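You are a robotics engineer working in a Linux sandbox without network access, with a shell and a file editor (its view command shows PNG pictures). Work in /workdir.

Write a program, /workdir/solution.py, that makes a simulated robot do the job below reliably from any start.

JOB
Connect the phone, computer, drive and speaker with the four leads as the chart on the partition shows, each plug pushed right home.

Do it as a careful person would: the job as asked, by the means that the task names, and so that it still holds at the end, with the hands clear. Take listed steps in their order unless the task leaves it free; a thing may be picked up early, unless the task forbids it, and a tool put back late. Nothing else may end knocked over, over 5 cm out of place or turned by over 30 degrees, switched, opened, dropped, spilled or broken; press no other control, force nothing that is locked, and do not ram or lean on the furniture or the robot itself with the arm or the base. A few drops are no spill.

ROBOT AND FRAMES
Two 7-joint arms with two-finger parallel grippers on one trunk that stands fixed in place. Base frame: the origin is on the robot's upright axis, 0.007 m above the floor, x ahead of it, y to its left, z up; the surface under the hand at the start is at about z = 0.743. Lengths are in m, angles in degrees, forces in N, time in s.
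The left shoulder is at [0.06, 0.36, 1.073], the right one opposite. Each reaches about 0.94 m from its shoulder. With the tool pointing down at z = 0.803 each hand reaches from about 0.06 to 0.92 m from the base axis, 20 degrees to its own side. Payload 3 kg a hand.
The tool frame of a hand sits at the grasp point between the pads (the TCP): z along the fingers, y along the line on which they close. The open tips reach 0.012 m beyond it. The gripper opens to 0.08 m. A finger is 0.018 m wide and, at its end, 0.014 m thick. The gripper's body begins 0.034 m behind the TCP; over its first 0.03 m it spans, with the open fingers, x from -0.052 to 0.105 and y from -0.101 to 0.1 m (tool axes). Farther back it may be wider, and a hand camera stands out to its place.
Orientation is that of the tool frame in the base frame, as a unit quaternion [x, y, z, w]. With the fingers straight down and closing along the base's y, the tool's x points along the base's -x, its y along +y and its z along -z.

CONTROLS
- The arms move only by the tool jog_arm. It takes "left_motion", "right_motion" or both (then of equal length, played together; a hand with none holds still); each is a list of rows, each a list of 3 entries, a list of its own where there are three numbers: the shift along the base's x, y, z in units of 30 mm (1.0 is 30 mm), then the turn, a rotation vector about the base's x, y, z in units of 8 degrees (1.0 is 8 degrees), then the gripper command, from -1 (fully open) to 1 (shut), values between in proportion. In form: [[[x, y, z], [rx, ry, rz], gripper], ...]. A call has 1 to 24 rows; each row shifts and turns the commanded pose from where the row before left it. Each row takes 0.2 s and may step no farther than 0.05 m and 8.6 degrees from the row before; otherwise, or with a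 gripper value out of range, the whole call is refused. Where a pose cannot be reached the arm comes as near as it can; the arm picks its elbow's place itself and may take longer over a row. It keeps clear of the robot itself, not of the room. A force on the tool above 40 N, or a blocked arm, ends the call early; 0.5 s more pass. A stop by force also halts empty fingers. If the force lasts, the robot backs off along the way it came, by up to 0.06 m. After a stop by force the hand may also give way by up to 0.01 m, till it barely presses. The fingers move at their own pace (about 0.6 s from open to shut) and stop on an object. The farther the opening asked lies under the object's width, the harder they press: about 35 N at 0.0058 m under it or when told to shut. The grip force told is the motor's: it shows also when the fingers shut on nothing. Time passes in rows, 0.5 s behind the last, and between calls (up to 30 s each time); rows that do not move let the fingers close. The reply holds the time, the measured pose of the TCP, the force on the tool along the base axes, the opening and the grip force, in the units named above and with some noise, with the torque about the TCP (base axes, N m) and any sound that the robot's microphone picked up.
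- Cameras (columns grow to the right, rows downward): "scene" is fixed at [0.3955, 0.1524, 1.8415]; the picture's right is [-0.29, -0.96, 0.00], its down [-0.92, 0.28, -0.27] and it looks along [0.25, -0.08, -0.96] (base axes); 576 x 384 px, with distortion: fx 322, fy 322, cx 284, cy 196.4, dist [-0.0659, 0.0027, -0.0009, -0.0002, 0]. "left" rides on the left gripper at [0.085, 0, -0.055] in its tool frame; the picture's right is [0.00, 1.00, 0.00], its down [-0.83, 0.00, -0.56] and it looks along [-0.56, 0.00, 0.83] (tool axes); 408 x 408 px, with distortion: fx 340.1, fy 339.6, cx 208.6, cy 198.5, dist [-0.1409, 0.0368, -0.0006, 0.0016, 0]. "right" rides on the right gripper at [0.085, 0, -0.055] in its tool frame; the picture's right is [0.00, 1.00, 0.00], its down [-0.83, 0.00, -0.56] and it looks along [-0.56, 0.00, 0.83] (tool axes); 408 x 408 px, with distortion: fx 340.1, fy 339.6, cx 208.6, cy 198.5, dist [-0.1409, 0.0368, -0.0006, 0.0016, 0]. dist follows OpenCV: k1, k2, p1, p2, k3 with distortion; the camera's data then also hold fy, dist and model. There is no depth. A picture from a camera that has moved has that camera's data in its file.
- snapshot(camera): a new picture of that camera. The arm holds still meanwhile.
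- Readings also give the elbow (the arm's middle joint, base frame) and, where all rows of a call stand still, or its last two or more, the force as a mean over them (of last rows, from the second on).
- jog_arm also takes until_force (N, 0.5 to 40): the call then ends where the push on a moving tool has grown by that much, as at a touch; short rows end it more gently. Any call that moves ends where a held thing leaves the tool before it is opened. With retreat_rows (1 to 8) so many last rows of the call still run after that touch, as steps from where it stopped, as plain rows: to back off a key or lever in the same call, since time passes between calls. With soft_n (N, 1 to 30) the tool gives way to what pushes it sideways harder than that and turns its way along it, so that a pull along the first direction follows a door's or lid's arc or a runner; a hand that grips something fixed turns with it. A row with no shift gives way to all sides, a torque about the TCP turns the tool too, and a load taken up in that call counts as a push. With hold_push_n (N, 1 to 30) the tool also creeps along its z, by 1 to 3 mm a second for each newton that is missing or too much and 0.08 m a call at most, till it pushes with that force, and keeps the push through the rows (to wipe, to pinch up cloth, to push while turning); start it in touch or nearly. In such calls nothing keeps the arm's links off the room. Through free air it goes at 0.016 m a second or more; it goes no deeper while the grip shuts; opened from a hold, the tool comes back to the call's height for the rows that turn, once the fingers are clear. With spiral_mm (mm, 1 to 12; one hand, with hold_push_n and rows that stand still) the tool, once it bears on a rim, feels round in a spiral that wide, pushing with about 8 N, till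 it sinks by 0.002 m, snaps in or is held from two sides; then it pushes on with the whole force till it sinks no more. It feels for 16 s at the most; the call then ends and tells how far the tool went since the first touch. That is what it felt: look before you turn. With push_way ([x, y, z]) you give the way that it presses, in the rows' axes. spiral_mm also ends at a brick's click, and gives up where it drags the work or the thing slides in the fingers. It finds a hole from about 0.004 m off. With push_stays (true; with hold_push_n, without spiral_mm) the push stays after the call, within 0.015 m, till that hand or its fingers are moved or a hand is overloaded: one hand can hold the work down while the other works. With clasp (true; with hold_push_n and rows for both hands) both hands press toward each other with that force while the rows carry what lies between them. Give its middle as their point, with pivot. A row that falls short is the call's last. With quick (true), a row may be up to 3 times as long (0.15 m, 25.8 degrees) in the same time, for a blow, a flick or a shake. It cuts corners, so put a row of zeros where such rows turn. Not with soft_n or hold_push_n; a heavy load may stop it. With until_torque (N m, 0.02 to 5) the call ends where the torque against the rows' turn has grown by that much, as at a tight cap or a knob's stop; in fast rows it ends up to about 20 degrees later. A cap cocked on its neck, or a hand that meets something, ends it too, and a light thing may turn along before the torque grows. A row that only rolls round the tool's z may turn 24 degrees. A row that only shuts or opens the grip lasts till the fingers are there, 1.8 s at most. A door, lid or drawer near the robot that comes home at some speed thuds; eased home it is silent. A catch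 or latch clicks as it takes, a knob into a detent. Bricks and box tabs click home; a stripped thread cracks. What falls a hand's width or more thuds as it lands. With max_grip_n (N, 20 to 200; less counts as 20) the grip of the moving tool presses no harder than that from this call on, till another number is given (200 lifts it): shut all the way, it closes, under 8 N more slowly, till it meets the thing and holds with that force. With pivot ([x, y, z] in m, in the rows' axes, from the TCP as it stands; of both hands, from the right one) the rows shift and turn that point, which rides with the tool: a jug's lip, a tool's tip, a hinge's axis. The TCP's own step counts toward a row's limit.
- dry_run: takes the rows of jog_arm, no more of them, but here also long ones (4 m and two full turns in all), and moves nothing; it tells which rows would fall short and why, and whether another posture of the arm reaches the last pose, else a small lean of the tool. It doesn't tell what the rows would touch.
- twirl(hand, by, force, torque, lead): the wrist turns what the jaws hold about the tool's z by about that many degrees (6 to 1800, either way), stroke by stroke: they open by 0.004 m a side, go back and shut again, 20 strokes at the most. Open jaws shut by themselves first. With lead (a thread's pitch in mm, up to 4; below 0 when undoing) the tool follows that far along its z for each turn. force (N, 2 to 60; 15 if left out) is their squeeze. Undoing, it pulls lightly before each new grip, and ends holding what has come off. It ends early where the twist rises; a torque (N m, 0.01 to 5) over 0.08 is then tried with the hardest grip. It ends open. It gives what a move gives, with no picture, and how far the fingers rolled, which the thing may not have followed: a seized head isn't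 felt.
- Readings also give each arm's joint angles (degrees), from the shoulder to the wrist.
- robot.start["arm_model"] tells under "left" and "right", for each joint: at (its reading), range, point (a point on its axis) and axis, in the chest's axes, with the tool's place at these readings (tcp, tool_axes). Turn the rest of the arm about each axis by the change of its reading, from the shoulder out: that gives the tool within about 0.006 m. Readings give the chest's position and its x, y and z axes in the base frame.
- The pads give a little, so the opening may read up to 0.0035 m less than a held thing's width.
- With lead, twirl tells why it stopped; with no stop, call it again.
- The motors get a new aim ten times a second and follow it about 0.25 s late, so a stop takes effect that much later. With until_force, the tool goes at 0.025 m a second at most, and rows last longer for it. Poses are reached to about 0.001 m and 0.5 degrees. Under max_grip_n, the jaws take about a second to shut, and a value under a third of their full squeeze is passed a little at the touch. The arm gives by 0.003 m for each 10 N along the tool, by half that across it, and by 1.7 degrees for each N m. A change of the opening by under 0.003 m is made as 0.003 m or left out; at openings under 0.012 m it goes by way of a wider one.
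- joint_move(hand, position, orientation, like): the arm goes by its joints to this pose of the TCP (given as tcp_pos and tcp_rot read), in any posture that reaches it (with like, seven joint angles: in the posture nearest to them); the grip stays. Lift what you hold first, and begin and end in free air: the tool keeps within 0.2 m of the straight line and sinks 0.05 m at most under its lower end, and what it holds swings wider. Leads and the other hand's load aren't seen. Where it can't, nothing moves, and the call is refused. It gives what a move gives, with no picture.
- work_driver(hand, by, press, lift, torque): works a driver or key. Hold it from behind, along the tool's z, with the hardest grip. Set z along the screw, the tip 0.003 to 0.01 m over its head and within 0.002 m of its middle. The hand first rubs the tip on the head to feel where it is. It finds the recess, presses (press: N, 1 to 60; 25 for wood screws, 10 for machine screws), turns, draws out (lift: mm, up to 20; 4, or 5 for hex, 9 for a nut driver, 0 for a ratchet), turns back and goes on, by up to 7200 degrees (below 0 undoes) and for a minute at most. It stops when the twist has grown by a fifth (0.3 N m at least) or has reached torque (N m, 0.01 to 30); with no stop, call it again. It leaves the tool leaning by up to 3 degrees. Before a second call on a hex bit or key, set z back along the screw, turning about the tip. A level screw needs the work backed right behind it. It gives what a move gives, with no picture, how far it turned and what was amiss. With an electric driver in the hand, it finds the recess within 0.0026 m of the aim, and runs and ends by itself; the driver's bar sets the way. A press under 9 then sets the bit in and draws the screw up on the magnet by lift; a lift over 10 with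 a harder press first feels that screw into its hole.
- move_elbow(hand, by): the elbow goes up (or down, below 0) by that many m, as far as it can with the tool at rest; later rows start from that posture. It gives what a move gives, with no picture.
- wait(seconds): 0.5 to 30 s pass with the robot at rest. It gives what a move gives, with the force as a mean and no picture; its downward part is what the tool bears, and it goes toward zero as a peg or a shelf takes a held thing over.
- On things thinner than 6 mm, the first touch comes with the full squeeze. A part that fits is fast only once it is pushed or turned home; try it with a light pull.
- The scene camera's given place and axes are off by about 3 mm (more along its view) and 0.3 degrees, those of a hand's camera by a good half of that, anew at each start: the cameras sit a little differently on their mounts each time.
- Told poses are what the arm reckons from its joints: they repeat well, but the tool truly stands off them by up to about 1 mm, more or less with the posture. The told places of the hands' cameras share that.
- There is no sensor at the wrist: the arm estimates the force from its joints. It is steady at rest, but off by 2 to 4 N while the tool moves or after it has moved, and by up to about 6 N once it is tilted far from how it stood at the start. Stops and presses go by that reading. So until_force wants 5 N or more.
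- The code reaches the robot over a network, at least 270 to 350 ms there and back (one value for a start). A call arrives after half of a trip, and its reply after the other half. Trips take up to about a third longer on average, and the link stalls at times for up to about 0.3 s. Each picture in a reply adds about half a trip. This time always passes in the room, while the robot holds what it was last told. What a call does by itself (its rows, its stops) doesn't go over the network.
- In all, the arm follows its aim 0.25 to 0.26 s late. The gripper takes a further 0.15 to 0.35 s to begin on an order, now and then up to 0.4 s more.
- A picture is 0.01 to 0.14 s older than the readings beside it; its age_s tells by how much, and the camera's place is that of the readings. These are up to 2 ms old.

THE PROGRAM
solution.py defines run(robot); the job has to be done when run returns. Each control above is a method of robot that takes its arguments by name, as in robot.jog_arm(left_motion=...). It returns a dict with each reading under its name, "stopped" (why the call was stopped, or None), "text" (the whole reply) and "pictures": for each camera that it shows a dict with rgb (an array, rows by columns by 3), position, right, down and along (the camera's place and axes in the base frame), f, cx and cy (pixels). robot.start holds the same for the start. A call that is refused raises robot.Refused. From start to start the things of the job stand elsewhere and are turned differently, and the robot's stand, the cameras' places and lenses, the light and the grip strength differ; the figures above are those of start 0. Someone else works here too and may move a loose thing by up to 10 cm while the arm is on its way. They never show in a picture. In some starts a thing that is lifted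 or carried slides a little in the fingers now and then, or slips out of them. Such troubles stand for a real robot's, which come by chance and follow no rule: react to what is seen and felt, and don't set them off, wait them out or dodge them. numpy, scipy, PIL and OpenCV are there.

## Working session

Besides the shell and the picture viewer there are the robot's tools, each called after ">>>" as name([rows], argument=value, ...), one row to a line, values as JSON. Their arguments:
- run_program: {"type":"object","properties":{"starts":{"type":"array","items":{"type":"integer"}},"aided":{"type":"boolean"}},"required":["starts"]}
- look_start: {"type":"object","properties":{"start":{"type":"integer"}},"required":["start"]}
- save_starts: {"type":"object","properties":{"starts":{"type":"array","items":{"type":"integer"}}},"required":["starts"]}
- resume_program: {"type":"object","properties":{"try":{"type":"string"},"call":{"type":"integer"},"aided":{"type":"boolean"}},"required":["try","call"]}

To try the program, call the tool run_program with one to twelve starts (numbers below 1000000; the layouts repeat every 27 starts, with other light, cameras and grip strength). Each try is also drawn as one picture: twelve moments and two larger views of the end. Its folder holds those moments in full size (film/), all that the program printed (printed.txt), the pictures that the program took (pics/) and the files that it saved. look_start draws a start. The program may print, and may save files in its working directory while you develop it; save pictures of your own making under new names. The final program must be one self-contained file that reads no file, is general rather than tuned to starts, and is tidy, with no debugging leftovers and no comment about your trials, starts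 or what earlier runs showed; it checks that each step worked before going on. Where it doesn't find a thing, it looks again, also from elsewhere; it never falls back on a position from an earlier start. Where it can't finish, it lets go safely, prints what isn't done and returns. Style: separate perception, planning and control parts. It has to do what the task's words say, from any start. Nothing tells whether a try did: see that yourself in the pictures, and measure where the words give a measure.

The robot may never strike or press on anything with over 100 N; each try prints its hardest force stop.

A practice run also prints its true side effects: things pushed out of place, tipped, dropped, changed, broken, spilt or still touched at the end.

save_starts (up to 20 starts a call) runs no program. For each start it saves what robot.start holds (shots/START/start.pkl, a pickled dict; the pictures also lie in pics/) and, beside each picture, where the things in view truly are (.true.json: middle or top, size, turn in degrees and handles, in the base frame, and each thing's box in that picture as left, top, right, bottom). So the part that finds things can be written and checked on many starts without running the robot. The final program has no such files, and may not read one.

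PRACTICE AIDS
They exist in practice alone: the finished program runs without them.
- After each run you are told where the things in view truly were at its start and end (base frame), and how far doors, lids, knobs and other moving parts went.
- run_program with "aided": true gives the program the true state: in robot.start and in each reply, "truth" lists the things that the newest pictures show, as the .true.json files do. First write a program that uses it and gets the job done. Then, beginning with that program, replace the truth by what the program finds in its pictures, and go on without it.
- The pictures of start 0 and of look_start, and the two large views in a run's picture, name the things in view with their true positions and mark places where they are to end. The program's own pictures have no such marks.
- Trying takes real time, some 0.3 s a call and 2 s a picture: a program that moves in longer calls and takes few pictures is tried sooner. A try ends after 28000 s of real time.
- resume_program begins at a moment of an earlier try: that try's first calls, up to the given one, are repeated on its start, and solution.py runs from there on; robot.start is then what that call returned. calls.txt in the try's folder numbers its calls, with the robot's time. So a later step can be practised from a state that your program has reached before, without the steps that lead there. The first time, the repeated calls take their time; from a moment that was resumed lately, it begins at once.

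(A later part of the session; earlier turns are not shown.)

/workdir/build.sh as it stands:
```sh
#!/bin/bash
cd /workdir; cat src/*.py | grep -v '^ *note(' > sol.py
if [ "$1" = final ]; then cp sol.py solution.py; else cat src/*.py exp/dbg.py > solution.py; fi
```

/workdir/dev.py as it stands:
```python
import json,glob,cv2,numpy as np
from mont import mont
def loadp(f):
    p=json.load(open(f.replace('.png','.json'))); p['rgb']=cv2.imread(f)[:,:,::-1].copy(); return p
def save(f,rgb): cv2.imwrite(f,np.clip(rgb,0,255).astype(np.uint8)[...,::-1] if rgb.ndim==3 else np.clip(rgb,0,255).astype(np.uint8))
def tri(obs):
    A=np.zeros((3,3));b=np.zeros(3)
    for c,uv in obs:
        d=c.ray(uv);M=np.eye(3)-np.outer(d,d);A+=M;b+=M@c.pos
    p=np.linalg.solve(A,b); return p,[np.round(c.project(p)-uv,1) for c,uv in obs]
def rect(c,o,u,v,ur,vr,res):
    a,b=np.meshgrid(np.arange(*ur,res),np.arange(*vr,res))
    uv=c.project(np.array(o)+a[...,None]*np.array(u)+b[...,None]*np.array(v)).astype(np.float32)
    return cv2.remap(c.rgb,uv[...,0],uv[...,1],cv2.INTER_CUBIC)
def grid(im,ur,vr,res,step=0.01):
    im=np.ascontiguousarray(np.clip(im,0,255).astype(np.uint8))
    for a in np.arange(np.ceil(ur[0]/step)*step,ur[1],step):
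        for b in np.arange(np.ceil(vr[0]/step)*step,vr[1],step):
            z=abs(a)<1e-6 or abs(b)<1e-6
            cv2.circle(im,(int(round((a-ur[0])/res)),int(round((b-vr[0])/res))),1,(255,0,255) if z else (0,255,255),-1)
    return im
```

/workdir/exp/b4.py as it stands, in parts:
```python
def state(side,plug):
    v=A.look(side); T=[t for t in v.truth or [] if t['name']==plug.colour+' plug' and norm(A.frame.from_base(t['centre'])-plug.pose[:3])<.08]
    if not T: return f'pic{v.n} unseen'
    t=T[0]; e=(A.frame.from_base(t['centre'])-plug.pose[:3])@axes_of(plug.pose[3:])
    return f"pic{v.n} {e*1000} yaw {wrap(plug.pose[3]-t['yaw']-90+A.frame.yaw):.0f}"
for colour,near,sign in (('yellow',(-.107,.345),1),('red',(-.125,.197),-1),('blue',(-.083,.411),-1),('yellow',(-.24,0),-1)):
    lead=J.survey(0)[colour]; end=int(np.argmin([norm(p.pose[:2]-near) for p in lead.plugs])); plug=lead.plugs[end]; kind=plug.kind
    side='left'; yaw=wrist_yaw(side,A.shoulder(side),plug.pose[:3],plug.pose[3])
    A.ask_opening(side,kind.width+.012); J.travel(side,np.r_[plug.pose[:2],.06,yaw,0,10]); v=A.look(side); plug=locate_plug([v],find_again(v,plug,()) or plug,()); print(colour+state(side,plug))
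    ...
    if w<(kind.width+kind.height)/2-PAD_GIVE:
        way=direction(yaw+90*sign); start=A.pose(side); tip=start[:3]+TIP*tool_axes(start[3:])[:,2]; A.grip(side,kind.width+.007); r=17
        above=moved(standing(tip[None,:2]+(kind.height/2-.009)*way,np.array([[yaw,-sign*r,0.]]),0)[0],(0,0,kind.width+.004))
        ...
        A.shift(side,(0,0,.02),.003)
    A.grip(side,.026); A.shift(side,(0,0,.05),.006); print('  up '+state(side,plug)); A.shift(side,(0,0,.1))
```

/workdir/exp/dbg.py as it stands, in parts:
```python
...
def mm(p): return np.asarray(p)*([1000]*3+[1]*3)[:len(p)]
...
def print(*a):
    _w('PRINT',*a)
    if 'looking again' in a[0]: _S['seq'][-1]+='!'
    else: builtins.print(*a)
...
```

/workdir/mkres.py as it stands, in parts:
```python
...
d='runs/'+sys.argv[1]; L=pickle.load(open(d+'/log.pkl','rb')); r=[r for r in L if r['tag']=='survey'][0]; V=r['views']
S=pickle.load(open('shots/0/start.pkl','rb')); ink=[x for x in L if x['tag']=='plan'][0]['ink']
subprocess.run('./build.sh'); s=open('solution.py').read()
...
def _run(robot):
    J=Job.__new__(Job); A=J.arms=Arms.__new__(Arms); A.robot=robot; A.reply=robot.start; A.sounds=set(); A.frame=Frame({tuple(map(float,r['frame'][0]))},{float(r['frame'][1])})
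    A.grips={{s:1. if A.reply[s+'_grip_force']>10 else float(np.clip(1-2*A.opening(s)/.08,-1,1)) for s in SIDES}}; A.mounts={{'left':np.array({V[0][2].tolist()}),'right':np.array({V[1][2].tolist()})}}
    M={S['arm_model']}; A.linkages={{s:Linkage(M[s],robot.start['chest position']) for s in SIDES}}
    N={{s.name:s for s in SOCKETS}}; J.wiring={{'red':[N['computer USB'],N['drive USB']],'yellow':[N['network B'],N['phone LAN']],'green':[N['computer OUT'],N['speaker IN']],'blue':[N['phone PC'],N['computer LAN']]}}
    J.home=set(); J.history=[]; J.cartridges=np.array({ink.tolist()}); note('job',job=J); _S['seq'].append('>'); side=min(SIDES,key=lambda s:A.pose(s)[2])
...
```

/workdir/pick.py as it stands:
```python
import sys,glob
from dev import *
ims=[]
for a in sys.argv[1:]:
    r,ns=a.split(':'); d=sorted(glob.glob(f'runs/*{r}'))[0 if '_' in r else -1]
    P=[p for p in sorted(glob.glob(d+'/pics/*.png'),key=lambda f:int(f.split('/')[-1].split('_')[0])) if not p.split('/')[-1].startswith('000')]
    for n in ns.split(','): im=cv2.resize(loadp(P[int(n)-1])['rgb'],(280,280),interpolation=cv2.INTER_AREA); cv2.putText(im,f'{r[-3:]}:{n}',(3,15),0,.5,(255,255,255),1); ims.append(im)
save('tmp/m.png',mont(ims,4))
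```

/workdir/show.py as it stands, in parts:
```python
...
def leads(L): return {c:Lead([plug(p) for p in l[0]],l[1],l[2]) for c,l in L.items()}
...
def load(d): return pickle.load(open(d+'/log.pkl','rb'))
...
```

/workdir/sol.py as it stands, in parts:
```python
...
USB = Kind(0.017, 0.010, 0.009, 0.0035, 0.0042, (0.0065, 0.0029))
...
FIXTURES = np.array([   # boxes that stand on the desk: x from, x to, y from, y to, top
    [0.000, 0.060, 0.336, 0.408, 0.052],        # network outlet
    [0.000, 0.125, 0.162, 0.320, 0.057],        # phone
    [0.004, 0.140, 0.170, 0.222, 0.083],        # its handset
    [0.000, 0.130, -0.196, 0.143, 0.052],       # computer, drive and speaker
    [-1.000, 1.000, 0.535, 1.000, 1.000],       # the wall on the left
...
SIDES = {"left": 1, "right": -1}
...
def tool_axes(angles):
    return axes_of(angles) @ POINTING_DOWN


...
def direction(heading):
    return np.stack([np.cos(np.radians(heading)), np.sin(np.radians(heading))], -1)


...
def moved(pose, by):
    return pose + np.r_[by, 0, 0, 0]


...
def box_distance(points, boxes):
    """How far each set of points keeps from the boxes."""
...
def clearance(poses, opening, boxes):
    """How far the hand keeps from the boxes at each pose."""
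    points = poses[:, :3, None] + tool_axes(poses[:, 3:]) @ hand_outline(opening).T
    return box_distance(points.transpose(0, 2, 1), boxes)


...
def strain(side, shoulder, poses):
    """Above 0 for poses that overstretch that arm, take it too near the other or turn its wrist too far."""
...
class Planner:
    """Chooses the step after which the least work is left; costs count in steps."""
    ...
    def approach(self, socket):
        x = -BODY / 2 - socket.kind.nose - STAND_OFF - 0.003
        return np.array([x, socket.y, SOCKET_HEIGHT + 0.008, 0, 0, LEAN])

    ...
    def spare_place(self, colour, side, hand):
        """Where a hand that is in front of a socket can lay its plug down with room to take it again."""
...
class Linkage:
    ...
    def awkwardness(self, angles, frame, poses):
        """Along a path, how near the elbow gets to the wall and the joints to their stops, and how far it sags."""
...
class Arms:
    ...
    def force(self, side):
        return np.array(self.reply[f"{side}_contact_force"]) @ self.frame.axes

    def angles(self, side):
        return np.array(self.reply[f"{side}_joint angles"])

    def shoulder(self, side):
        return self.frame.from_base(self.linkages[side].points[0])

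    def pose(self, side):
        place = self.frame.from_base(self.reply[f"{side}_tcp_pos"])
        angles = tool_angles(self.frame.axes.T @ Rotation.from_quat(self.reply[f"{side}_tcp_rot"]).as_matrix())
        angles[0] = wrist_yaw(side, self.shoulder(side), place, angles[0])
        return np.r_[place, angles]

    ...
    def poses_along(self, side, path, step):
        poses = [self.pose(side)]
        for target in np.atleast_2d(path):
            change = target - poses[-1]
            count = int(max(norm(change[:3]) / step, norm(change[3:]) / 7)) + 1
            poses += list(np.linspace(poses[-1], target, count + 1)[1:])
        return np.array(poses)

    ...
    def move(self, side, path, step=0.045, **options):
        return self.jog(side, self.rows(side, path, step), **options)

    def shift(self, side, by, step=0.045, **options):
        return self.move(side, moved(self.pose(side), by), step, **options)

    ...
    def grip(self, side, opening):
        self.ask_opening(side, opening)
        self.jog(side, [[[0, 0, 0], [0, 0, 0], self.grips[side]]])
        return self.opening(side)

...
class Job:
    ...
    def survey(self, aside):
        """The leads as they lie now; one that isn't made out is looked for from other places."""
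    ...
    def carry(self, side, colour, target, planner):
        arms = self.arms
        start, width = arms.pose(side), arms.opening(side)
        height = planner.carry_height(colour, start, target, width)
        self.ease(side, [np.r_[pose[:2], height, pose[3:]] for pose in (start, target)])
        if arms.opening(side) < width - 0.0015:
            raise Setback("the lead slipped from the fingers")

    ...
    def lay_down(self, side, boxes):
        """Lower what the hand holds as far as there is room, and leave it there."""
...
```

>>> resume_program(try="030_start297", call=245, aided=true)

```text
start 297: the program ran to its end; ended at 832 s after 147 calls; force stops 2, the hardest at 45 N; side effects: none; picture: runs/034_start297/film.png
truly, at the start (base frame, m): yellow lead middle [0.59, 0.187, 0.748]; yellow plug middle [0.522, 0.367, 0.749], turned 19.0 degrees; yellow plug middle [0.648, 0.004, 0.749], turned -167.0 degrees; green lead middle [0.513, 0.022, 0.746]; green plug middle [0.524, 0.213, 0.748], turned -6.0 degrees; green plug middle [0.466, -0.163, 0.748], turned 159.0 degrees; blue lead middle [0.606, 0.128, 0.748]; blue plug middle [0.64, 0.31, 0.749], turned 19.0 degrees; blue plug middle [0.572, -0.059, 0.749], turned 178.0 degrees; red lead middle [0.614, 0.032, 0.746]; red plug middle [0.622, 0.222, 0.748], turned 0.0 degrees; red plug middle [0.608, -0.158, 0.748], turned -179.0 degrees; ink cartridge middle [0.587, -0.222, 0.774], turned -87.0 degrees; ink cartridge middle [0.586, -0.256, 0.774], turned 93.0 degrees; ink cartridge middle [0.591, -0.29, 0.774], turned -87.0 degrees; ink cartridge middle [0.589, -0.323, 0.774], turned 93.0 degrees
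truly, at the end (base frame, m): yellow lead middle [0.482, 0.182, 0.752]; yellow plug middle [0.444, -0.003, 0.752], turned -87.0 degrees; green lead middle [0.558, -0.034, 0.752]; green plug middle [0.518, 0.146, 0.748], turned -8.0 degrees; green plug middle [0.685, -0.146, 0.77], turned -88.0 degrees; blue plug middle [0.41, 0.161, 0.75], turned 178.0 degrees; red lead middle [0.577, 0.031, 0.762]; red plug middle [0.547, 0.203, 0.752], turned 150.0 degrees; red plug middle [0.678, -0.06, 0.77], turned -84.0 degrees; ink cartridge middle [0.587, -0.222, 0.774], turned -87.0 degrees; ink cartridge middle [0.586, -0.256, 0.774], turned 93.0 degrees; cartridge holder middle [0.588, -0.273, 0.752], turned -87.0 degrees; ink cartridge middle [0.591, -0.29, 0.774], turned -87.0 degrees; ink cartridge middle [0.589, -0.323, 0.774], turned 93.0 degrees
yellowpic4 [ 0.4 -0.7  0.3] yaw 158
  w 0.0117 top -5.5 pic5 [-0.2  0.1  0.3] yaw 167
  4 -1 pic6 [-0.4  2.3  1.3] yaw -178 [0.7 1.6 4.3]
  9 1 pic7 [-0.7  1.   0.3] yaw -162 [1.4 0.4 2. ]
  14 1 pic8 [-0.7  1.   0.3] yaw -162 [ 0.6 -0.7  0.8]
  18 -0 pic9 [-0.7  1.   0.3] yaw -162 [ 0.5 -0.2  2. ]
  22 -3 pic10 [-0.7  1.   0.3] yaw -162 [ 0.1 -1.   0.5]
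  25 -6 pic11 [-0.7  1.   0.3] yaw -162 [-0.3 -2.3  1.8]
  up pic12 [-0.7  1.   0.3] yaw -162
redpic16 [-7.4 -0.9  3.3] yaw -151
  w 0.0094 top -6.4 pic17 [-6.7  2.1  3.3] yaw -154
  5 -1 pic18 [-6.5  0.2  3.3] yaw -179 [-1.8  0.5  3.6]
  10 -0 pic19 [-6.2 -2.8  4.3] yaw -179 [-0.8 -1.6  6.7]
  15 -1 pic20 [-7.  -4.9  4.3] yaw -179 [0.2 0.9 9.5]
  20 -3 pic21 [-7.  -4.9  4.3] yaw -179 [-18.2   7.1  23.8]
  24 -6 pic22 [-5.7  2.3  3.3] yaw -155 [-2.7  0.   3.3]
  27 -10 pic23 [-5.8  3.2  3.3] yaw -84 [ 0.4 -0.   1.1]
  up pic24 [-5.9  4.2  3.3] yaw -156
bluepic28 [ 0.9 -0.5  0.3] yaw -90
  w 0.0117 top -5.6 pic29 [-0.  -0.3  0.3] yaw 179
  4 -1 pic30 [-0.3 -1.2  1.3] yaw 179 [-0.2  0.2  4.3]
  9 1 pic31 [ 0.4 -2.5  0.3] yaw -88 [0.7 1.2 0.7]
  14 1 pic32 [ 0.4 -2.5  1.3] yaw -88 [0.4 0.2 1.4]
  18 -0 pic33 [ 0.4 -2.5  1.3] yaw -88 [-0.5 -0.2  1.7]
  22 -3 pic34 [ 0.4 -2.5  1.3] yaw -88 [-1.2  0.7  1.2]
  25 -6 pic35 [-0.6 -2.2  1.3] yaw -89 [0.2 0.8 2.3]
  up pic36 [-0.6 -2.2  1.3] yaw -89
yellowpic40 [-1.6 -0.5  2.3] yaw -90
  w 0.0117 top -5.4 pic41 [-1.6 -0.5  0.3] yaw 130
  4 -1 pic42 [-1.9 -2.5  1.3] yaw -179 [ 1.8 -1.2  4.4]
  9 1 pic43 [-2.  -3.5  1.3] yaw -176 [ 0.7 -0.1  1.9]
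  14 1 pic44 [-1.  -3.6  2.3] yaw -85 [ 0.6 -1.5  2.1]
  18 -0 pic45 [-1.  -3.6  2.3] yaw -86 [1.1 0.1 1.5]
  22 -3 pic46 [-1.  -3.6  2.3] yaw -86 [1.4 0.9 2. ]
  25 -6 pic47 [-2.  -3.5  0.3] yaw -176 [-0.5 -0.4  3.1]
  up pic48 [-2.  -3.5  2.3] yaw -86
> real 175 cpu 14 elbow 0.45
```

```bash
cd /workdir && python3 - <<'EOF'
s=open('exp/b4.py').read()
a=s.index("        way=direction(yaw+90*sign); start"); b=s.index("    A.grip(side,.026)")
s=s[:a]+'''        start=A.pose(side); best=[]
        for r in (60,-60):
            p=np.r_[start[:2],.05,start[3],r,0]; B=np.vstack([FIXTURES,J.cartridges,[-1,1,-1,1,0]])
            while clearance(p[None],.03,B)[0]<.008 and p[2]<.2: p[2]+=.005
            fl=p[:3]-.207*tool_axes(p[3:])[:,2]; aw=A.linkages[side].awkwardness(A.angles(side),A.frame,A.poses_along(side,[np.r_[p[:3],start[3:]],p],.02))
            print(f'  r {r} z {p[2]:.3f} flange {fl*1e3} box {box_distance(fl[None,None],B)[0]:.3f} awk {aw:.1f} strain {strain(side,A.shoulder(side),p[None])[0]:.2f}')
            best.append((p[2]*100+aw+100*(box_distance(fl[None,None],B)[0]<.1),r,p))
        p=min(best)[2]; A.move(side,[np.r_[p[:3],start[3:]],p],.012,until_force=10); print(f'  miss {mm(A.pose(side)-p)} {A.angles(side)} {state(side,plug)}')
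        A.grip(side,.03); print('  open '+state(side,plug)); A.move(side,np.r_[p[:2],.035,p[3],0,0],.004,until_force=10); print(f'  {A.sounds}')
'''+s[b:]
open('exp/b4.py','w').write(s)
import pickle; print(pickle.load(open('shots/0/start.pkl','rb'))['arm_model']['left']['range'])
EOF
python3 mkres.py 030_start297 exp/b4.py
```

```text
[[-164.0, 164.0], [-99.0, 99.0], [-164.0, 164.0], [6.0, 174.0], [-164.0, 164.0], [-33.0, 179.0], [-209.0, 119.0]]
```

>>> resume_program(try="030_start297", call=245, aided=true)

```text
start 297: the program ran to its end; ended at 759 s after 85 calls; force stops 0; side effects: none; picture: runs/035_start297/film.png
truly, at the start (base frame, m): yellow lead middle [0.59, 0.187, 0.748]; yellow plug middle [0.522, 0.367, 0.749], turned 19.0 degrees; yellow plug middle [0.648, 0.004, 0.749], turned -167.0 degrees; green lead middle [0.513, 0.022, 0.746]; green plug middle [0.524, 0.213, 0.748], turned -6.0 degrees; green plug middle [0.466, -0.163, 0.748], turned 159.0 degrees; blue lead middle [0.606, 0.128, 0.748]; blue plug middle [0.64, 0.31, 0.749], turned 19.0 degrees; blue plug middle [0.572, -0.059, 0.749], turned 178.0 degrees; red lead middle [0.614, 0.032, 0.746]; red plug middle [0.622, 0.222, 0.748], turned 0.0 degrees; red plug middle [0.608, -0.158, 0.748], turned -179.0 degrees; ink cartridge middle [0.587, -0.222, 0.774], turned -87.0 degrees; ink cartridge middle [0.586, -0.256, 0.774], turned 93.0 degrees; ink cartridge middle [0.591, -0.29, 0.774], turned -87.0 degrees; ink cartridge middle [0.589, -0.323, 0.774], turned 93.0 degrees
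truly, at the end (base frame, m): yellow lead middle [0.507, 0.2, 0.746]; yellow plug middle [0.459, 0.017, 0.75], turned -178.0 degrees; green lead middle [0.558, -0.034, 0.752]; green plug middle [0.518, 0.146, 0.748], turned -8.0 degrees; green plug middle [0.685, -0.146, 0.77], turned -88.0 degrees; blue lead middle [0.46, 0.33, 0.75]; blue plug middle [0.41, 0.162, 0.75], turned 168.0 degrees; red lead middle [0.586, 0.04, 0.761]; red plug middle [0.531, 0.214, 0.754], turned 177.0 degrees; red plug middle [0.678, -0.06, 0.77], turned -84.0 degrees; ink cartridge middle [0.587, -0.222, 0.774], turned -87.0 degrees; ink cartridge middle [0.586, -0.256, 0.774], turned 93.0 degrees; cartridge holder middle [0.588, -0.273, 0.752], turned -87.0 degrees; ink cartridge middle [0.591, -0.29, 0.774], turned -87.0 degrees; ink cartridge middle [0.589, -0.323, 0.774], turned 93.0 degrees
yellowpic4 [ 0.3 -0.7  0.3] yaw 158
  r 60 z 0.125 flange [ 36.4 238.2 228.5] box 0.146 awk 0.1 strain -0.77
  r -60 z 0.080 flange [-252.6  450.4  183.5] box 0.085 awk 212.5 strain -0.88
  miss [-0.4 -0.7  0.6  0.4 -0.2 -0. ] [ 17.2  43.2  -8.9  90.6 -16.3 102.3  69.5] pic5 unseen
  open pic6 [11.6 43.1 -0.7] yaw -33
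  {'thud'}
  up pic7 [11.6 43.1 -0.7] yaw -33
redpic11 [-8.1 -0.8  3.3] yaw -151
  r 60 z 0.080 flange [ 48.1 162.4 183.5] box 0.101 awk 0.2 strain -0.27
  r -60 z 0.080 flange [-302.1  239.4  183.5] box 0.184 awk 21.0 strain -0.17
  miss [ -1.6  -2.2   4.3  -0.9 -13.7   1.7] [ 27.4  43.3 -13.   92.9   9.8  91.5  88.9] pic12 [-10.7   4.9  76.3] yaw 173
  open pic13 [ 2.7 21.4  5.3] yaw 178
  {'thud'}
  up pic14 [ 2.7 21.4  5.3] yaw 178
bluepic18 [-1.1 -0.9  1.3] yaw -89
  r 60 z 0.080 flange [-50.7 239.9 183.5] box 0.101 awk 1.3 strain -1.45
  r -60 z 0.080 flange [-118.2  592.   183.5] box -0.057 awk 118.9 strain -1.29
  miss [-0.1  0.5  1.1 -0.3  0.1  0. ] [ 46.   44.1 -39.3 115.8 -32.1  60.   46.8] pic19 [-2.1  4.4 71.3] yaw 172
  open pic20 [18.4 14.5  2.3] yaw -109
  {'thud'}
  up pic21 [18.4 14.5  2.3] yaw -109
yellowpic25 [ 1.4 -1.1 -0.7] yaw 1
  up pic26 [ 1.4 -1.1  0.3] yaw -1
> real 147 cpu 13 elbow 0.39
```

```bash
cd /workdir && python3 - <<'EOF'
s=open('exp/b4.py').read()
a=s.index("        start=A.pose(side); best"); b=s.index("    A.grip(side,.026)")
s=s[:a]+'''        way=direction(yaw+90*sign); start=A.pose(side); o=A.grip(side,kind.width+.007)
        above=np.r_[(kind.height/2-.005-o/2)*way,kind.width+.006]
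        A.move(side,[moved(start,above*[0,0,1]),moved(start,above)],.004); A.shift(side,(0,0,-.012),.001,until_force=5); top=A.pose(side)
        print(f'  w {w} o {o} top {mm(top-start)[2]:.1f} {state(side,plug)}')
        for x,z in kind.width*np.array([(.3,-.04),(.55,-.08),(.7,-.2),(.8,-.4),(.85,-.6),(.9,-.9)]):
            A.move(side,moved(top,np.r_[x*way,z]),.001); print(f'  {x*1e3:.0f} {z*1e3:.0f} {state(side,plug)} {A.force(side)}')
        print(f'  grip {A.grip(side,0)} {state(side,plug)}')
'''+s[b:]
open('exp/b4.py','w').write(s)
EOF
python3 mkres.py 030_start297 exp/b4.py
```

```text
(no output)
```

>>> resume_program(try="030_start297", call=245, aided=true)

```text
start 297: the program ran to its end; ended at 810 s after 141 calls; force stops 0; side effects: none; picture: runs/036_start297/film.png
truly, at the start (base frame, m): yellow lead middle [0.59, 0.187, 0.748]; yellow plug middle [0.522, 0.367, 0.749], turned 19.0 degrees; yellow plug middle [0.648, 0.004, 0.749], turned -167.0 degrees; green lead middle [0.513, 0.022, 0.746]; green plug middle [0.524, 0.213, 0.748], turned -6.0 degrees; green plug middle [0.466, -0.163, 0.748], turned 159.0 degrees; blue lead middle [0.606, 0.128, 0.748]; blue plug middle [0.64, 0.31, 0.749], turned 19.0 degrees; blue plug middle [0.572, -0.059, 0.749], turned 178.0 degrees; red lead middle [0.614, 0.032, 0.746]; red plug middle [0.622, 0.222, 0.748], turned 0.0 degrees; red plug middle [0.608, -0.158, 0.748], turned -179.0 degrees; ink cartridge middle [0.587, -0.222, 0.774], turned -87.0 degrees; ink cartridge middle [0.586, -0.256, 0.774], turned 93.0 degrees; ink cartridge middle [0.591, -0.29, 0.774], turned -87.0 degrees; ink cartridge middle [0.589, -0.323, 0.774], turned 93.0 degrees
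truly, at the end (base frame, m): yellow lead middle [0.466, 0.188, 0.748]; yellow plug middle [0.441, 0.002, 0.751], turned -12.0 degrees; green lead middle [0.558, -0.034, 0.752]; green plug middle [0.518, 0.146, 0.748], turned -8.0 degrees; green plug middle [0.685, -0.146, 0.77], turned -88.0 degrees; blue lead middle [0.441, 0.326, 0.75]; blue plug middle [0.41, 0.16, 0.75], turned -178.0 degrees; red lead middle [0.578, 0.03, 0.762]; red plug middle [0.554, 0.202, 0.752], turned 145.0 degrees; red plug middle [0.678, -0.06, 0.77], turned -84.0 degrees; ink cartridge middle [0.587, -0.222, 0.774], turned -87.0 degrees; ink cartridge middle [0.586, -0.256, 0.774], turned 93.0 degrees; cartridge holder middle [0.588, -0.273, 0.752], turned -87.0 degrees; ink cartridge middle [0.591, -0.29, 0.774], turned -87.0 degrees; ink cartridge middle [0.589, -0.323, 0.774], turned 93.0 degrees
yellowpic4 [ 0.5 -0.9  0.3] yaw 158
  w 0.0117 o 0.0207 top 13.9 pic5 [ 0.5 -0.9  0.3] yaw 176
  4 -1 pic6 [0.8 0.5 1.3] yaw -178 [1.1 0.  5. ]
  8 -1 pic7 [0.5 2.7 2.3] yaw -179 [0.9 1.6 7.3]
  10 -3 pic8 [0.9 4.1 2.3] yaw -179 [-1.1  1.4  9. ]
  11 -6 pic9 [ 1.5 -2.6  0.3] yaw -165 [-1.1 -0.3  2.7]
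  12 -8 pic10 [ 1.5 -2.6  0.3] yaw -165 [-1.5  0.2  2.6]
  13 -13 pic11 [ 1.8 -1.2  0.3] yaw -166 [ 0.2 -0.6  3.2]
  grip 0.0116 pic12 [1.9 2.4 0.3] yaw 1
  up pic13 [1.9 2.4 0.3] yaw 180
redpic17 [-7.8 -1.1  3.3] yaw -151
  w 0.0094 o 0.0245 top 17.1 pic18 [-7.1  2.   3.3] yaw -179
  5 -1 pic19 [-6.9  0.   3.3] yaw -179 [ 0.5 -0.7  3.9]
  9 -1 pic20 [-7.6 -2.1  4.3] yaw -179 [0.5 0.3 1.9]
  12 -3 pic21 [-7.2  3.   3.3] yaw -155 [ 0.1 -0.1  0.9]
  14 -7 pic22 [-7.2  3.   3.3] yaw -155 [0.9 0.6 2.3]
  14 -10 pic23 [-7.2  3.   3.3] yaw -155 [ 1.1 -0.6  1.3]
  15 -15 pic24 [-7.2  3.   3.3] yaw -139 [ 0.7 -0.2  1.2]
  grip 0.0094 pic25 [-6.5 -3.   3.3] yaw 3
  up pic26 [-6.5 -3.   3.3] yaw -151
bluepic30 [ 0.1 -0.9  0.3] yaw -90
  w 0.0117 o 0.0207 top 13.9 pic31 [-0.9 -0.6  0.3] yaw -92
  4 -1 pic32 [-2.1 -1.3  1.3] yaw 179 [0.5 2.1 4.8]
  8 -1 pic33 [-1.9 -4.5  2.3] yaw 179 [-0.4  2.   7.9]
  10 -3 pic34 [-1.7  3.8  1.3] yaw -92 [-0.1 -0.1  2. ]
  11 -6 pic35 [-1.3  1.6  1.3] yaw -91 [1.3 0.  2.1]
  12 -8 pic36 [-1.6  0.6  1.3] yaw -91 [1.8 0.3 2.3]
  13 -13 pic37 [-1.6  0.6  1.3] yaw -92 [ 1.3 -0.5  2.3]
  grip 0.0117 pic38 [-1.4 -2.5  1.3] yaw -87
  up pic39 [-1.4 -2.5  1.3] yaw -92
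yellowpic43 [-2.1 -1.1  2.3] yaw -90
  w 0.0117 o 0.0207 top 14.1 pic44 [-3.   0.   0.3] yaw -157
  4 -1 pic45 [-4.1 -1.9  0.3] yaw -179 [0.2 0.2 5.2]
  8 -1 pic46 [-4.3 -4.9  2.3] yaw 180 [ 1.4 -1.   6.5]
  10 -3 pic47 [-3.4 -6.   2.3] yaw -179 [-0.4  0.1 11.4]
  11 -6 pic48 [-6.1 -0.8  6.3] yaw -161 [0.1 0.1 1.6]
  12 -8 pic49 [-6.1 -0.8  1.3] yaw -161 [0.2 1.  1.3]
  13 -13 pic50 [-6.1 -1.8  0.3] yaw -160 [0.5 0.4 1.9]
  grip 0.0133 pic51 [-6.3 -3.8  0.3] yaw 179
  up pic52 [-6.4 -5.8  1.3] yaw -164
> real 172 cpu 13 elbow 0.39
```

```bash
cd /workdir && python3 - <<'EOF'
s=open('exp/b4.py').read()
a=s.index("        way=direction(yaw+90*sign); start"); b=s.index("    A.grip(side,.026)")
s=s[:a]+'''        way=direction(yaw+90*sign); start=A.pose(side); o=A.grip(side,kind.width+.007)
        above=np.r_[(kind.height/2-.005+.014)*way,kind.width+.006]
        A.move(side,moved(start,above*[0,0,1]),.004); A.grip(side,0); A.move(side,moved(start,above),.004); A.shift(side,(0,0,-.012),.001,until_force=5); top=A.pose(side)
        print(f'  w {w} o {o} top {mm(top-start)[2]:.1f} {state(side,plug)}')
        for x,z in kind.width*np.array([(.3,-.04),(.55,-.08),(.7,-.2),(.85,-.35),(.95,-.55),(1.05,-.8)]):
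            A.move(side,moved(top,np.r_[x*way,z]),.001); print(f'  {x*1e3:.0f} {z*1e3:.0f} {state(side,plug)} {A.force(side)}')
        A.shift(side,(0,0,.03),.004)
'''+s[b:]
open('exp/b4.py','w').write(s)
EOF
python3 mkres.py 030_start297 exp/b4.py
```

```text
(no output)
```

>>> resume_program(try="030_start297", call=245, aided=true)

```text
start 297: the program ran to its end; ended at 823 s after 145 calls; force stops 0; side effects: none; picture: runs/037_start297/film.png
truly, at the start (base frame, m): yellow lead middle [0.59, 0.187, 0.748]; yellow plug middle [0.522, 0.367, 0.749], turned 19.0 degrees; yellow plug middle [0.648, 0.004, 0.749], turned -167.0 degrees; green lead middle [0.513, 0.022, 0.746]; green plug middle [0.524, 0.213, 0.748], turned -6.0 degrees; green plug middle [0.466, -0.163, 0.748], turned 159.0 degrees; blue lead middle [0.606, 0.128, 0.748]; blue plug middle [0.64, 0.31, 0.749], turned 19.0 degrees; blue plug middle [0.572, -0.059, 0.749], turned 178.0 degrees; red lead middle [0.614, 0.032, 0.746]; red plug middle [0.622, 0.222, 0.748], turned 0.0 degrees; red plug middle [0.608, -0.158, 0.748], turned -179.0 degrees; ink cartridge middle [0.587, -0.222, 0.774], turned -87.0 degrees; ink cartridge middle [0.586, -0.256, 0.774], turned 93.0 degrees; ink cartridge middle [0.591, -0.29, 0.774], turned -87.0 degrees; ink cartridge middle [0.589, -0.323, 0.774], turned 93.0 degrees
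truly, at the end (base frame, m): yellow lead middle [0.482, 0.183, 0.752]; yellow plug middle [0.449, -0.002, 0.752], turned -85.0 degrees; green lead middle [0.558, -0.034, 0.752]; green plug middle [0.518, 0.146, 0.748], turned -8.0 degrees; green plug middle [0.685, -0.146, 0.77], turned -88.0 degrees; blue lead middle [0.441, 0.327, 0.75]; blue plug middle [0.41, 0.16, 0.75], turned -179.0 degrees; red lead middle [0.577, 0.03, 0.762]; red plug middle [0.549, 0.202, 0.752], turned 148.0 degrees; red plug middle [0.678, -0.06, 0.77], turned -84.0 degrees; ink cartridge middle [0.587, -0.222, 0.774], turned -87.0 degrees; ink cartridge middle [0.586, -0.256, 0.774], turned 93.0 degrees; cartridge holder middle [0.588, -0.273, 0.752], turned -87.0 degrees; ink cartridge middle [0.591, -0.29, 0.774], turned -87.0 degrees; ink cartridge middle [0.589, -0.323, 0.774], turned 93.0 degrees
yellowpic4 [ 0.5 -1.   0.3] yaw 158
  w 0.0117 o 0.0207 top 13.5 pic5 [0.8 0.4 0.3] yaw -147
  4 -1 pic6 [0.6 2.6 1.3] yaw -179 [2.2 0.1 4.4]
  8 -1 pic7 [0.4 4.8 2.3] yaw -179 [1.2 1.2 7.1]
  10 -3 pic8 [-0.3  2.1  2.3] yaw -177 [-1.5  1.2  9.7]
  12 -5 pic9 [ 0.7 -3.2  0.3] yaw -162 [0.  0.7 2.5]
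  13 -8 pic10 [ 0.7 -3.2  0.3] yaw -162 [0.2 0.9 1. ]
  15 -11 pic11 [ 0.7 -3.2  0.3] yaw -162 [-0.  -0.6  2.2]
  up pic12 [ 0.7 -3.2  0.3] yaw -162
redpic16 [-7.8 -0.8  3.3] yaw -151
  w 0.0094 o 0.0245 top 16.8 pic17 [-6.9  0.3  3.3] yaw -170
  5 -1 pic18 [-7.1  2.3  3.3] yaw -154 [0.2 1.5 3.4]
  9 -1 pic19 [-7.1  2.3  3.3] yaw -154 [0.3 0.6 1.2]
  12 -3 pic20 [-7.1  2.3  3.3] yaw -154 [0.9 0.9 2. ]
  14 -6 pic21 [-7.1  2.3  3.3] yaw -154 [0.5 0.6 0.8]
  16 -9 pic22 [-7.1  2.3  3.3] yaw -154 [1.3 0.3 2.8]
  18 -14 pic23 [-7.1  2.3  3.3] yaw -154 [0.1 0.5 2.6]
  up pic24 [-7.1  2.3  3.3] yaw -154
bluepic28 [ 0.4 -1.   0.3] yaw -90
  w 0.0117 o 0.0207 top 13.9 pic29 [-0.5 -0.7  0.3] yaw -30
  4 -1 pic30 [-2.  -2.4  1.3] yaw 179 [-0.   1.3  3.4]
  8 -1 pic31 [-1.6 -4.6  2.3] yaw 179 [-1.2 -1.6  5.5]
  10 -3 pic32 [-1.1 -6.8  2.3] yaw 179 [-1.8 -2.3  8.6]
  12 -5 pic33 [-1.4  3.6  1.3] yaw -95 [1.5 0.3 3. ]
  13 -8 pic34 [-1.4  3.6  1.3] yaw -95 [2.1 0.3 1.9]
  15 -11 pic35 [-1.4  3.6  1.3] yaw -95 [ 0.1 -0.9  1.4]
  up pic36 [-1.4  3.6  1.3] yaw -95
yellowpic40 [-1.2 -1.1  2.3] yaw -90
  w 0.0117 o 0.0207 top 13.9 pic41 [-2.1 -0.1  0.3] yaw 179
  4 -1 pic42 [-2.3 -2.1  1.3] yaw -180 [-0.   1.1  2.9]
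  8 -1 pic43 [-2.4 -4.1  2.3] yaw -180 [-0.1 -0.1  4.8]
  10 -3 pic44 [-2.5 -6.1  2.3] yaw -179 [-1.8 -1.2  9.8]
  12 -5 pic45 [-2.   1.9  2.3] yaw -92 [0.8 1.  1.7]
  13 -8 pic46 [-2.   1.9  2.3] yaw -92 [0.3 0.3 1.9]
  15 -11 pic47 [-2.   1.9  2.3] yaw -92 [ 0.8 -1.3  0.7]
  up pic48 [-2.   1.9  2.3] yaw -92
> real 151 cpu 13 elbow 0.39
```

```bash
cd /workdir && python3 - <<'EOF'
s=open('exp/b4.py').read()
a=s.index("        way=direction(yaw+90*sign); start"); b=s.index("    A.grip(side,.026)")
s=s[:a]+'''        way=direction(yaw-90*sign); start=A.pose(side); o=A.grip(side,kind.width+.009)
        above=np.r_[(kind.height/2-.005-o/2)*way,kind.width+.006]
        A.move(side,[moved(start,above*[0,0,1]),moved(start,above)],.004); A.shift(side,(0,0,-.012),.001,until_force=5); top=A.pose(side)
        print(f'  w {w} o {o} top {mm(top-start)[2]:.1f} {state(side,plug)}')
        for x,z in kind.width*np.array([(.55,-.05),(.75,-.1),(.9,-.2),(1.05,-.3),(1.3,-.5),(1.5,-.9)]):
            A.move(side,moved(top,np.r_[x*way,z]),.001); print(f'  {x*1e3:.0f} {z*1e3:.0f} {state(side,plug)} {A.force(side)}')
        print(f'  grip {A.grip(side,0)} {state(side,plug)}')
'''+s[b:]
open('exp/b4.py','w').write(s)
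EOF
python3 mkres.py 030_start297 exp/b4.py
```

```text
(no output)
```

>>> resume_program(try="030_start297", call=245, aided=true)

```text
start 297: the program ran to its end; ended at 790 s after 123 calls; force stops 0; side effects: none; picture: runs/038_start297/film.png
truly, at the start (base frame, m): yellow lead middle [0.59, 0.187, 0.748]; yellow plug middle [0.522, 0.367, 0.749], turned 19.0 degrees; yellow plug middle [0.648, 0.004, 0.749], turned -167.0 degrees; green lead middle [0.513, 0.022, 0.746]; green plug middle [0.524, 0.213, 0.748], turned -6.0 degrees; green plug middle [0.466, -0.163, 0.748], turned 159.0 degrees; blue lead middle [0.606, 0.128, 0.748]; blue plug middle [0.64, 0.31, 0.749], turned 19.0 degrees; blue plug middle [0.572, -0.059, 0.749], turned 178.0 degrees; red lead middle [0.614, 0.032, 0.746]; red plug middle [0.622, 0.222, 0.748], turned 0.0 degrees; red plug middle [0.608, -0.158, 0.748], turned -179.0 degrees; ink cartridge middle [0.587, -0.222, 0.774], turned -87.0 degrees; ink cartridge middle [0.586, -0.256, 0.774], turned 93.0 degrees; ink cartridge middle [0.591, -0.29, 0.774], turned -87.0 degrees; ink cartridge middle [0.589, -0.323, 0.774], turned 93.0 degrees
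truly, at the end (base frame, m): yellow lead middle [0.492, 0.177, 0.746]; yellow plug middle [0.458, -0.004, 0.75], turned -163.0 degrees; green lead middle [0.558, -0.034, 0.752]; green plug middle [0.518, 0.146, 0.748], turned -8.0 degrees; green plug middle [0.685, -0.146, 0.77], turned -88.0 degrees; blue lead middle [0.44, 0.33, 0.75]; blue plug middle [0.41, 0.161, 0.75], turned 175.0 degrees; red lead middle [0.579, 0.034, 0.762]; red plug middle [0.538, 0.208, 0.752], turned 160.0 degrees; red plug middle [0.678, -0.06, 0.77], turned -84.0 degrees; ink cartridge middle [0.587, -0.222, 0.774], turned -87.0 degrees; ink cartridge middle [0.586, -0.256, 0.774], turned 93.0 degrees; cartridge holder middle [0.588, -0.273, 0.752], turned -87.0 degrees; ink cartridge middle [0.591, -0.29, 0.774], turned -87.0 degrees; ink cartridge middle [0.589, -0.323, 0.774], turned 93.0 degrees
yellowpic4 [ 0.3 -0.7  0.3] yaw 158
  w 0.0117 o 0.0228 top 14.1 pic5 [0.6 0.7 0.3] yaw 2
  8 -1 pic6 [ 0.6 -2.9  2.3] yaw 2 [1.2 0.9 4.9]
  10 -1 pic7 [ 0.3 -4.3  2.3] yaw 2 [0.6 0.1 3.6]
  13 -3 pic8 [ 1.1 -3.8 -0.7] yaw -7 [0.6 1.2 0.8]
  15 -4 pic9 [ 1.1 -3.8 -0.7] yaw -7 [0.  0.9 1.5]
  18 -7 pic10 [ 1.1 -3.8 -0.7] yaw -7 [0.8 0.7 1.6]
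  21 -13 pic11 [ 1.9 -6.8 -0.7] yaw -6 [0.4 1.4 1.2]
  grip 0.0133 pic12 [  1.8 -10.4  -0.7] yaw 2
  up pic13 [ 2.6 -9.9 -0.7] yaw -1
redpic17 [-8.  -0.9  3.3] yaw -151
  w 0.0094 o 0.0264 top 16.7 pic18 [-7.2  1.2  3.3] yaw -0
  9 -1 pic19 [-6.6  5.3  4.3] yaw 1 [-0.4 -0.5  2.4]
  13 -2 pic20 [-5.9  7.4  4.3] yaw -0 [-1.1 -0.2  5.1]
  15 -3 pic21 [-3.2  1.7  3.3] yaw -158 [-0.2  1.1  2.2]
  18 -5 pic22 [-3.2  1.7  3.3] yaw -158 [0.1 1.6 2.3]
  22 -8 pic23 [-3.2  1.7  3.3] yaw -158 [0.1 1.4 0.3]
  26 -15 pic24 [-2.7  5.7  3.3] yaw -161 [0.7 0.4 0.9]
  grip 0.0094 pic25 [-2.4 12.8  3.3] yaw -176
  up pic26 [-2.5 13.8  3.3] yaw -166
bluepic30 [ 0.3 -0.8  0.3] yaw -90
  w 0.0117 o 0.0228 top 14.0 pic31 [-1.4  0.7  0.3] yaw -91
  8 -1 pic32 [-2.8  3.2  2.3] yaw -2 [3.3 0.3 6. ]
  10 -1 pic33 [-3.2  5.4  2.3] yaw -2 [0.6 0.6 4.1]
  13 -3 pic34 [-2.1  2.   2.3] yaw -4 [-0.5  0.3  2.3]
  15 -4 pic35 [-1.7 -0.2  1.3] yaw -91 [-0.5  0.5  3.3]
  18 -7 pic36 [-1.8  2.9  1.3] yaw -94 [-0.  -0.6  2.1]
  21 -13 pic37 [-2.   6.1  1.3] yaw -93 [1.1 1.5 3.1]
  grip 0.0117 pic38 [-2.9 10.5  1.3] yaw -99
  up pic39 [-2.9 10.5  1.3] yaw -93
yellowpic43 [ 1.8 -0.7 -0.7] yaw 1
  up pic44 [2.1 0.3 0.3] yaw 0
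> real 139 cpu 13 elbow 0.39
```

```bash
cd /workdir && python3 - <<'EOF'
s=open('exp/b4.py').read()
a=s.index("        way=direction(yaw-90*sign); start"); b=s.index("    A.grip(side,.026)")
s=s[:a]+'''        way=direction(yaw+90*sign); start=A.pose(side); A.grip(side,kind.width+.009); o=kind.height
        above=np.r_[(kind.height/2-.005-o/2)*way,kind.width+.006]
        A.move(side,moved(start,above*[0,0,1]),.004); o=A.grip(side,o); A.move(side,moved(start,above),.004); A.shift(side,(0,0,-.012),.001,until_force=5); top=A.pose(side); out=''
        for x,z in ((.008,-.0007),(.011,-.0015),(.015,kind.height-kind.width+.002*(kind is USB)),(.02,kind.height-kind.width),(.032,kind.height-kind.width)):
            A.move(side,moved(top,np.r_[x*way,z]),.001); out+=f' | {state(side,plug)[5:]} {A.force(side)[2]:.0f}'
        print(out); A.shift(side,(0,0,.03),.004)
'''+s[b:]
s=s.replace("(('yellow',(-.107,.345),1),('red',(-.125,.197),-1),('blue',(-.083,.411),-1),('yellow',(-.24,0),-1))","(('yellow',(-.107,.345),1),('yellow',(-.107,.345),-1),('red',(-.125,.197),-1),('red',(-.125,.197),1),('blue',(-.083,.411),-1),('blue',(-.083,.411),1))")
open('exp/b4.py','w').write(s)
EOF
python3 mkres.py 030_start297 exp/b4.py
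```

```text
(no output)
```

>>> resume_program(try="030_start297", call=245, aided=true)

```text
start 297: the program ran to its end; ended at 925 s after 188 calls; force stops 0; side effects: none; picture: runs/039_start297/film.png
truly, at the start (base frame, m): yellow lead middle [0.59, 0.187, 0.748]; yellow plug middle [0.522, 0.367, 0.749], turned 19.0 degrees; yellow plug middle [0.648, 0.004, 0.749], turned -167.0 degrees; green lead middle [0.513, 0.022, 0.746]; green plug middle [0.524, 0.213, 0.748], turned -6.0 degrees; green plug middle [0.466, -0.163, 0.748], turned 159.0 degrees; blue lead middle [0.606, 0.128, 0.748]; blue plug middle [0.64, 0.31, 0.749], turned 19.0 degrees; blue plug middle [0.572, -0.059, 0.749], turned 178.0 degrees; red lead middle [0.614, 0.032, 0.746]; red plug middle [0.622, 0.222, 0.748], turned 0.0 degrees; red plug middle [0.608, -0.158, 0.748], turned -179.0 degrees; ink cartridge middle [0.587, -0.222, 0.774], turned -87.0 degrees; ink cartridge middle [0.586, -0.256, 0.774], turned 93.0 degrees; ink cartridge middle [0.591, -0.29, 0.774], turned -87.0 degrees; ink cartridge middle [0.589, -0.323, 0.774], turned 93.0 degrees
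truly, at the end (base frame, m): yellow lead middle [0.475, 0.189, 0.748]; yellow plug middle [0.545, 0.364, 0.749], turned 147.0 degrees; green lead middle [0.557, -0.035, 0.752]; green plug middle [0.515, 0.145, 0.748], turned -5.0 degrees; green plug middle [0.685, -0.146, 0.77], turned -88.0 degrees; blue lead middle [0.437, 0.328, 0.749]; blue plug middle [0.578, 0.43, 0.749], turned -67.0 degrees; blue plug middle [0.394, 0.156, 0.749], turned -174.0 degrees; red lead middle [0.581, 0.037, 0.761]; red plug middle [0.525, 0.21, 0.752], turned 172.0 degrees; red plug middle [0.678, -0.06, 0.77], turned -84.0 degrees
yellowpic4 [ 0.4 -0.8  0.3] yaw 158
 | [-0.1  3.7  2.3] yaw -179 5 | [1.1 5.6 2.3] yaw -179 3 | [0.3 8.7 2.3] yaw -179 4 | [ 0.4 12.3  0.3] yaw -179 6 | [ 0.3 21.7 -0.7] yaw -179 6
  up pic10 [-0.2 22.6 -0.7] yaw 180
yellowpic14 [ 1.4 -0.9 -0.7] yaw -179
  up pic15 [ 0.9 -0.1 -0.7] yaw -180
redpic19 [-7.6 -1.   3.3] yaw -157
 |  [-6.6 -0.8  4.3] yaw 176 1 |  [-6.  -3.8  4.3] yaw 176 2 |  [-4.8  0.6  0.3] yaw 173 -0 |  [-4.8  0.6 -0.7] yaw 172 2 |  [-2.1 -2.9 -0.7] yaw 172 2
  up pic25 [-3.9 11.   3.3] yaw -169
redpic29 [-8.5 -0.5  3.3] yaw -159
 |  [-7.7  4.6  4.3] yaw -4 5 |  [-6.8  6.6  4.3] yaw -5 3 |  [-6.9  8.6  3.3] yaw -7 10 |  [-6.9  8.6 -0.7] yaw -6 8 |  [-7.4 21.6 -0.7] yaw -5 7
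  up pic35 [-6.2 15.7  3.3] yaw -174
bluepic39 [ 0.2 -0.4  0.3] yaw -90
 |  [-1.5 -3.   2.3] yaw 179 3 |  [-1.3 -6.2  2.3] yaw -180 2 |  [-1.9 -8.1  2.3] yaw -180 5 |  [ -2.2 -13.2   2.3] yaw -180 7 |  [ -1.1 -20.8  -0.7] yaw -180 8
  up pic45 [ -1.7 -11.3   2.3] yaw -89
bluepic49 [-2.4 -1.   2.3] yaw -90
 |  [-3.1  4.3  2.3] yaw -3 4 |  [-2.9  5.3  2.3] yaw -4 5 |  [-2.6  6.3  2.3] yaw -4 4 |  [-2.4 11.4  0.3] yaw -4 8 |  [-3.4 19.8 -0.7] yaw -4 8
  up pic55 [-4.8 22.3 -0.7] yaw -9
> real 253 cpu 23 elbow 0.40
```

```bash
cd /workdir && cp exp/b4.py exp/b4_vblock.py && python3 - <<'EOF'
s=open('exp/b4.py').read()
a=s.index("        way=direction(yaw+90*sign); start"); b=s.index("    A.grip(side,.026)")
s=s[:a]+'''        P=Planner(leads,J.wiring,J.cartridges,{s:A.shoulder(s) for s in SIDES},[]); so=P.sockets[colour][end]
        t=P.spare_place(colour,side,P.approach(so)) if sign>0 else np.array([-.27,.13,.013,100,0,10]); print(f'{mm(t)}')
        J.carry(side,colour,t,P); J.lay_down(side,P.boxes); plug=replace(plug,pose=np.r_[t[:2],.005,t[3],0,0]); last=t[:2]
'''+s[b:]
s=s.replace("(('yellow',(-.107,.345),1),('yellow',(-.107,.345),-1),('red',(-.125,.197),-1),('red',(-.125,.197),1),('blue',(-.083,.411),-1),('blue',(-.083,.411),1))","(('red',(-.125,.197),1),('red',(-.125,.197),-1))").replace("lead=J.survey(0)[colour]","leads=J.survey(0); lead=leads[colour]")
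open('exp/b4.py','w').write(s+'J.survey(0)\n')
EOF
python3 mkres.py 030_start297 exp/b4.py
```

```text
(no output)
```

>>> resume_program(try="030_start297", call=245, aided=true)

```text
start 297: the program crashed; ended at 677 s after 37 calls; force stops 0; side effects: hd red a is still touched; picture: runs/040_start297/film.png
truly, at the start (base frame, m): yellow lead middle [0.59, 0.187, 0.748]; yellow plug middle [0.522, 0.367, 0.749], turned 19.0 degrees; yellow plug middle [0.648, 0.004, 0.749], turned -167.0 degrees; green lead middle [0.513, 0.022, 0.746]; green plug middle [0.524, 0.213, 0.748], turned -6.0 degrees; green plug middle [0.466, -0.163, 0.748], turned 159.0 degrees; blue lead middle [0.606, 0.128, 0.748]; blue plug middle [0.64, 0.31, 0.749], turned 19.0 degrees; blue plug middle [0.572, -0.059, 0.749], turned 178.0 degrees; red lead middle [0.614, 0.032, 0.746]; red plug middle [0.622, 0.222, 0.748], turned 0.0 degrees; red plug middle [0.608, -0.158, 0.748], turned -179.0 degrees; ink cartridge middle [0.587, -0.222, 0.774], turned -87.0 degrees; ink cartridge middle [0.586, -0.256, 0.774], turned 93.0 degrees; ink cartridge middle [0.591, -0.29, 0.774], turned -87.0 degrees; ink cartridge middle [0.589, -0.323, 0.774], turned 93.0 degrees
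truly, at the end (base frame, m): yellow lead middle [0.483, 0.181, 0.752]; yellow plug middle [0.565, 0.353, 0.75], turned 170.0 degrees; green lead middle [0.558, -0.034, 0.752]; green plug middle [0.518, 0.146, 0.748], turned -8.0 degrees; green plug middle [0.685, -0.146, 0.77], turned -88.0 degrees; blue lead middle [0.443, 0.329, 0.751]; blue plug middle [0.585, 0.419, 0.75], turned 15.0 degrees; blue plug middle [0.41, 0.162, 0.75], turned 177.0 degrees; red lead middle [0.529, 0.002, 0.787]; red plug middle [0.411, 0.132, 0.807], turned 126.0 degrees; red plug middle [0.678, -0.06, 0.77], turned -84.0 degrees; ink cartridge middle [0.587, -0.222, 0.774], turned -87.0 degrees; ink cartridge middle [0.586, -0.256, 0.774], turned 93.0 degrees; cartridge holder middle [0.588, -0.273, 0.752], turned -87.0 degrees
redpic4 [-7.8 -0.8  3.3] yaw -157
[-82.1  78.   13.4   0.    0.   10. ]
  up pic6 [-29.9  73.8   3.3] yaw 157
redpic10 [ 0.7 -0.2  3.3] yaw -154
[-270.  130.   13.  100.    0.   10.]
> real 96 cpu 10 elbow 0.39
Traceback (most recent call last):
  File "solution.py", line 1883, in run
    try: _run(robot)
         ~~~~^^^^^^^
  File "solution.py", line 1907, in _run
    J.carry(side,colour,t,P); J.lay_down(side,P.boxes); plug=replace(plug,pose=np.r_[t[:2],.005,t[3],0,0]); last=t[:2]
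    ~~~~~~~^^^^^^^^^^^^^^^^^
  File "solution.py", line 1596, in carry
    self.ease(side, [np.r_[pose[:2], height, pose[3:]] for pose in (start, target)])
    ~~~~~~~~~^^^^^^^^^^^^^^^^^^^^^^^^^^^^^^^^^^^^^^^^^^^^^^^^^^^^^^^^^^^^^^^^^^^^^^^
  File "solution.py", line 1443, in ease
    raise Setback("the arm didn't reach")
<run_path>.Setback: the arm didn't reach
```

```bash
cd /workdir && python3 pick.py 030_start297:47,51,88,102,108,230 040_start297:8,7
```

```text
(no output)
```

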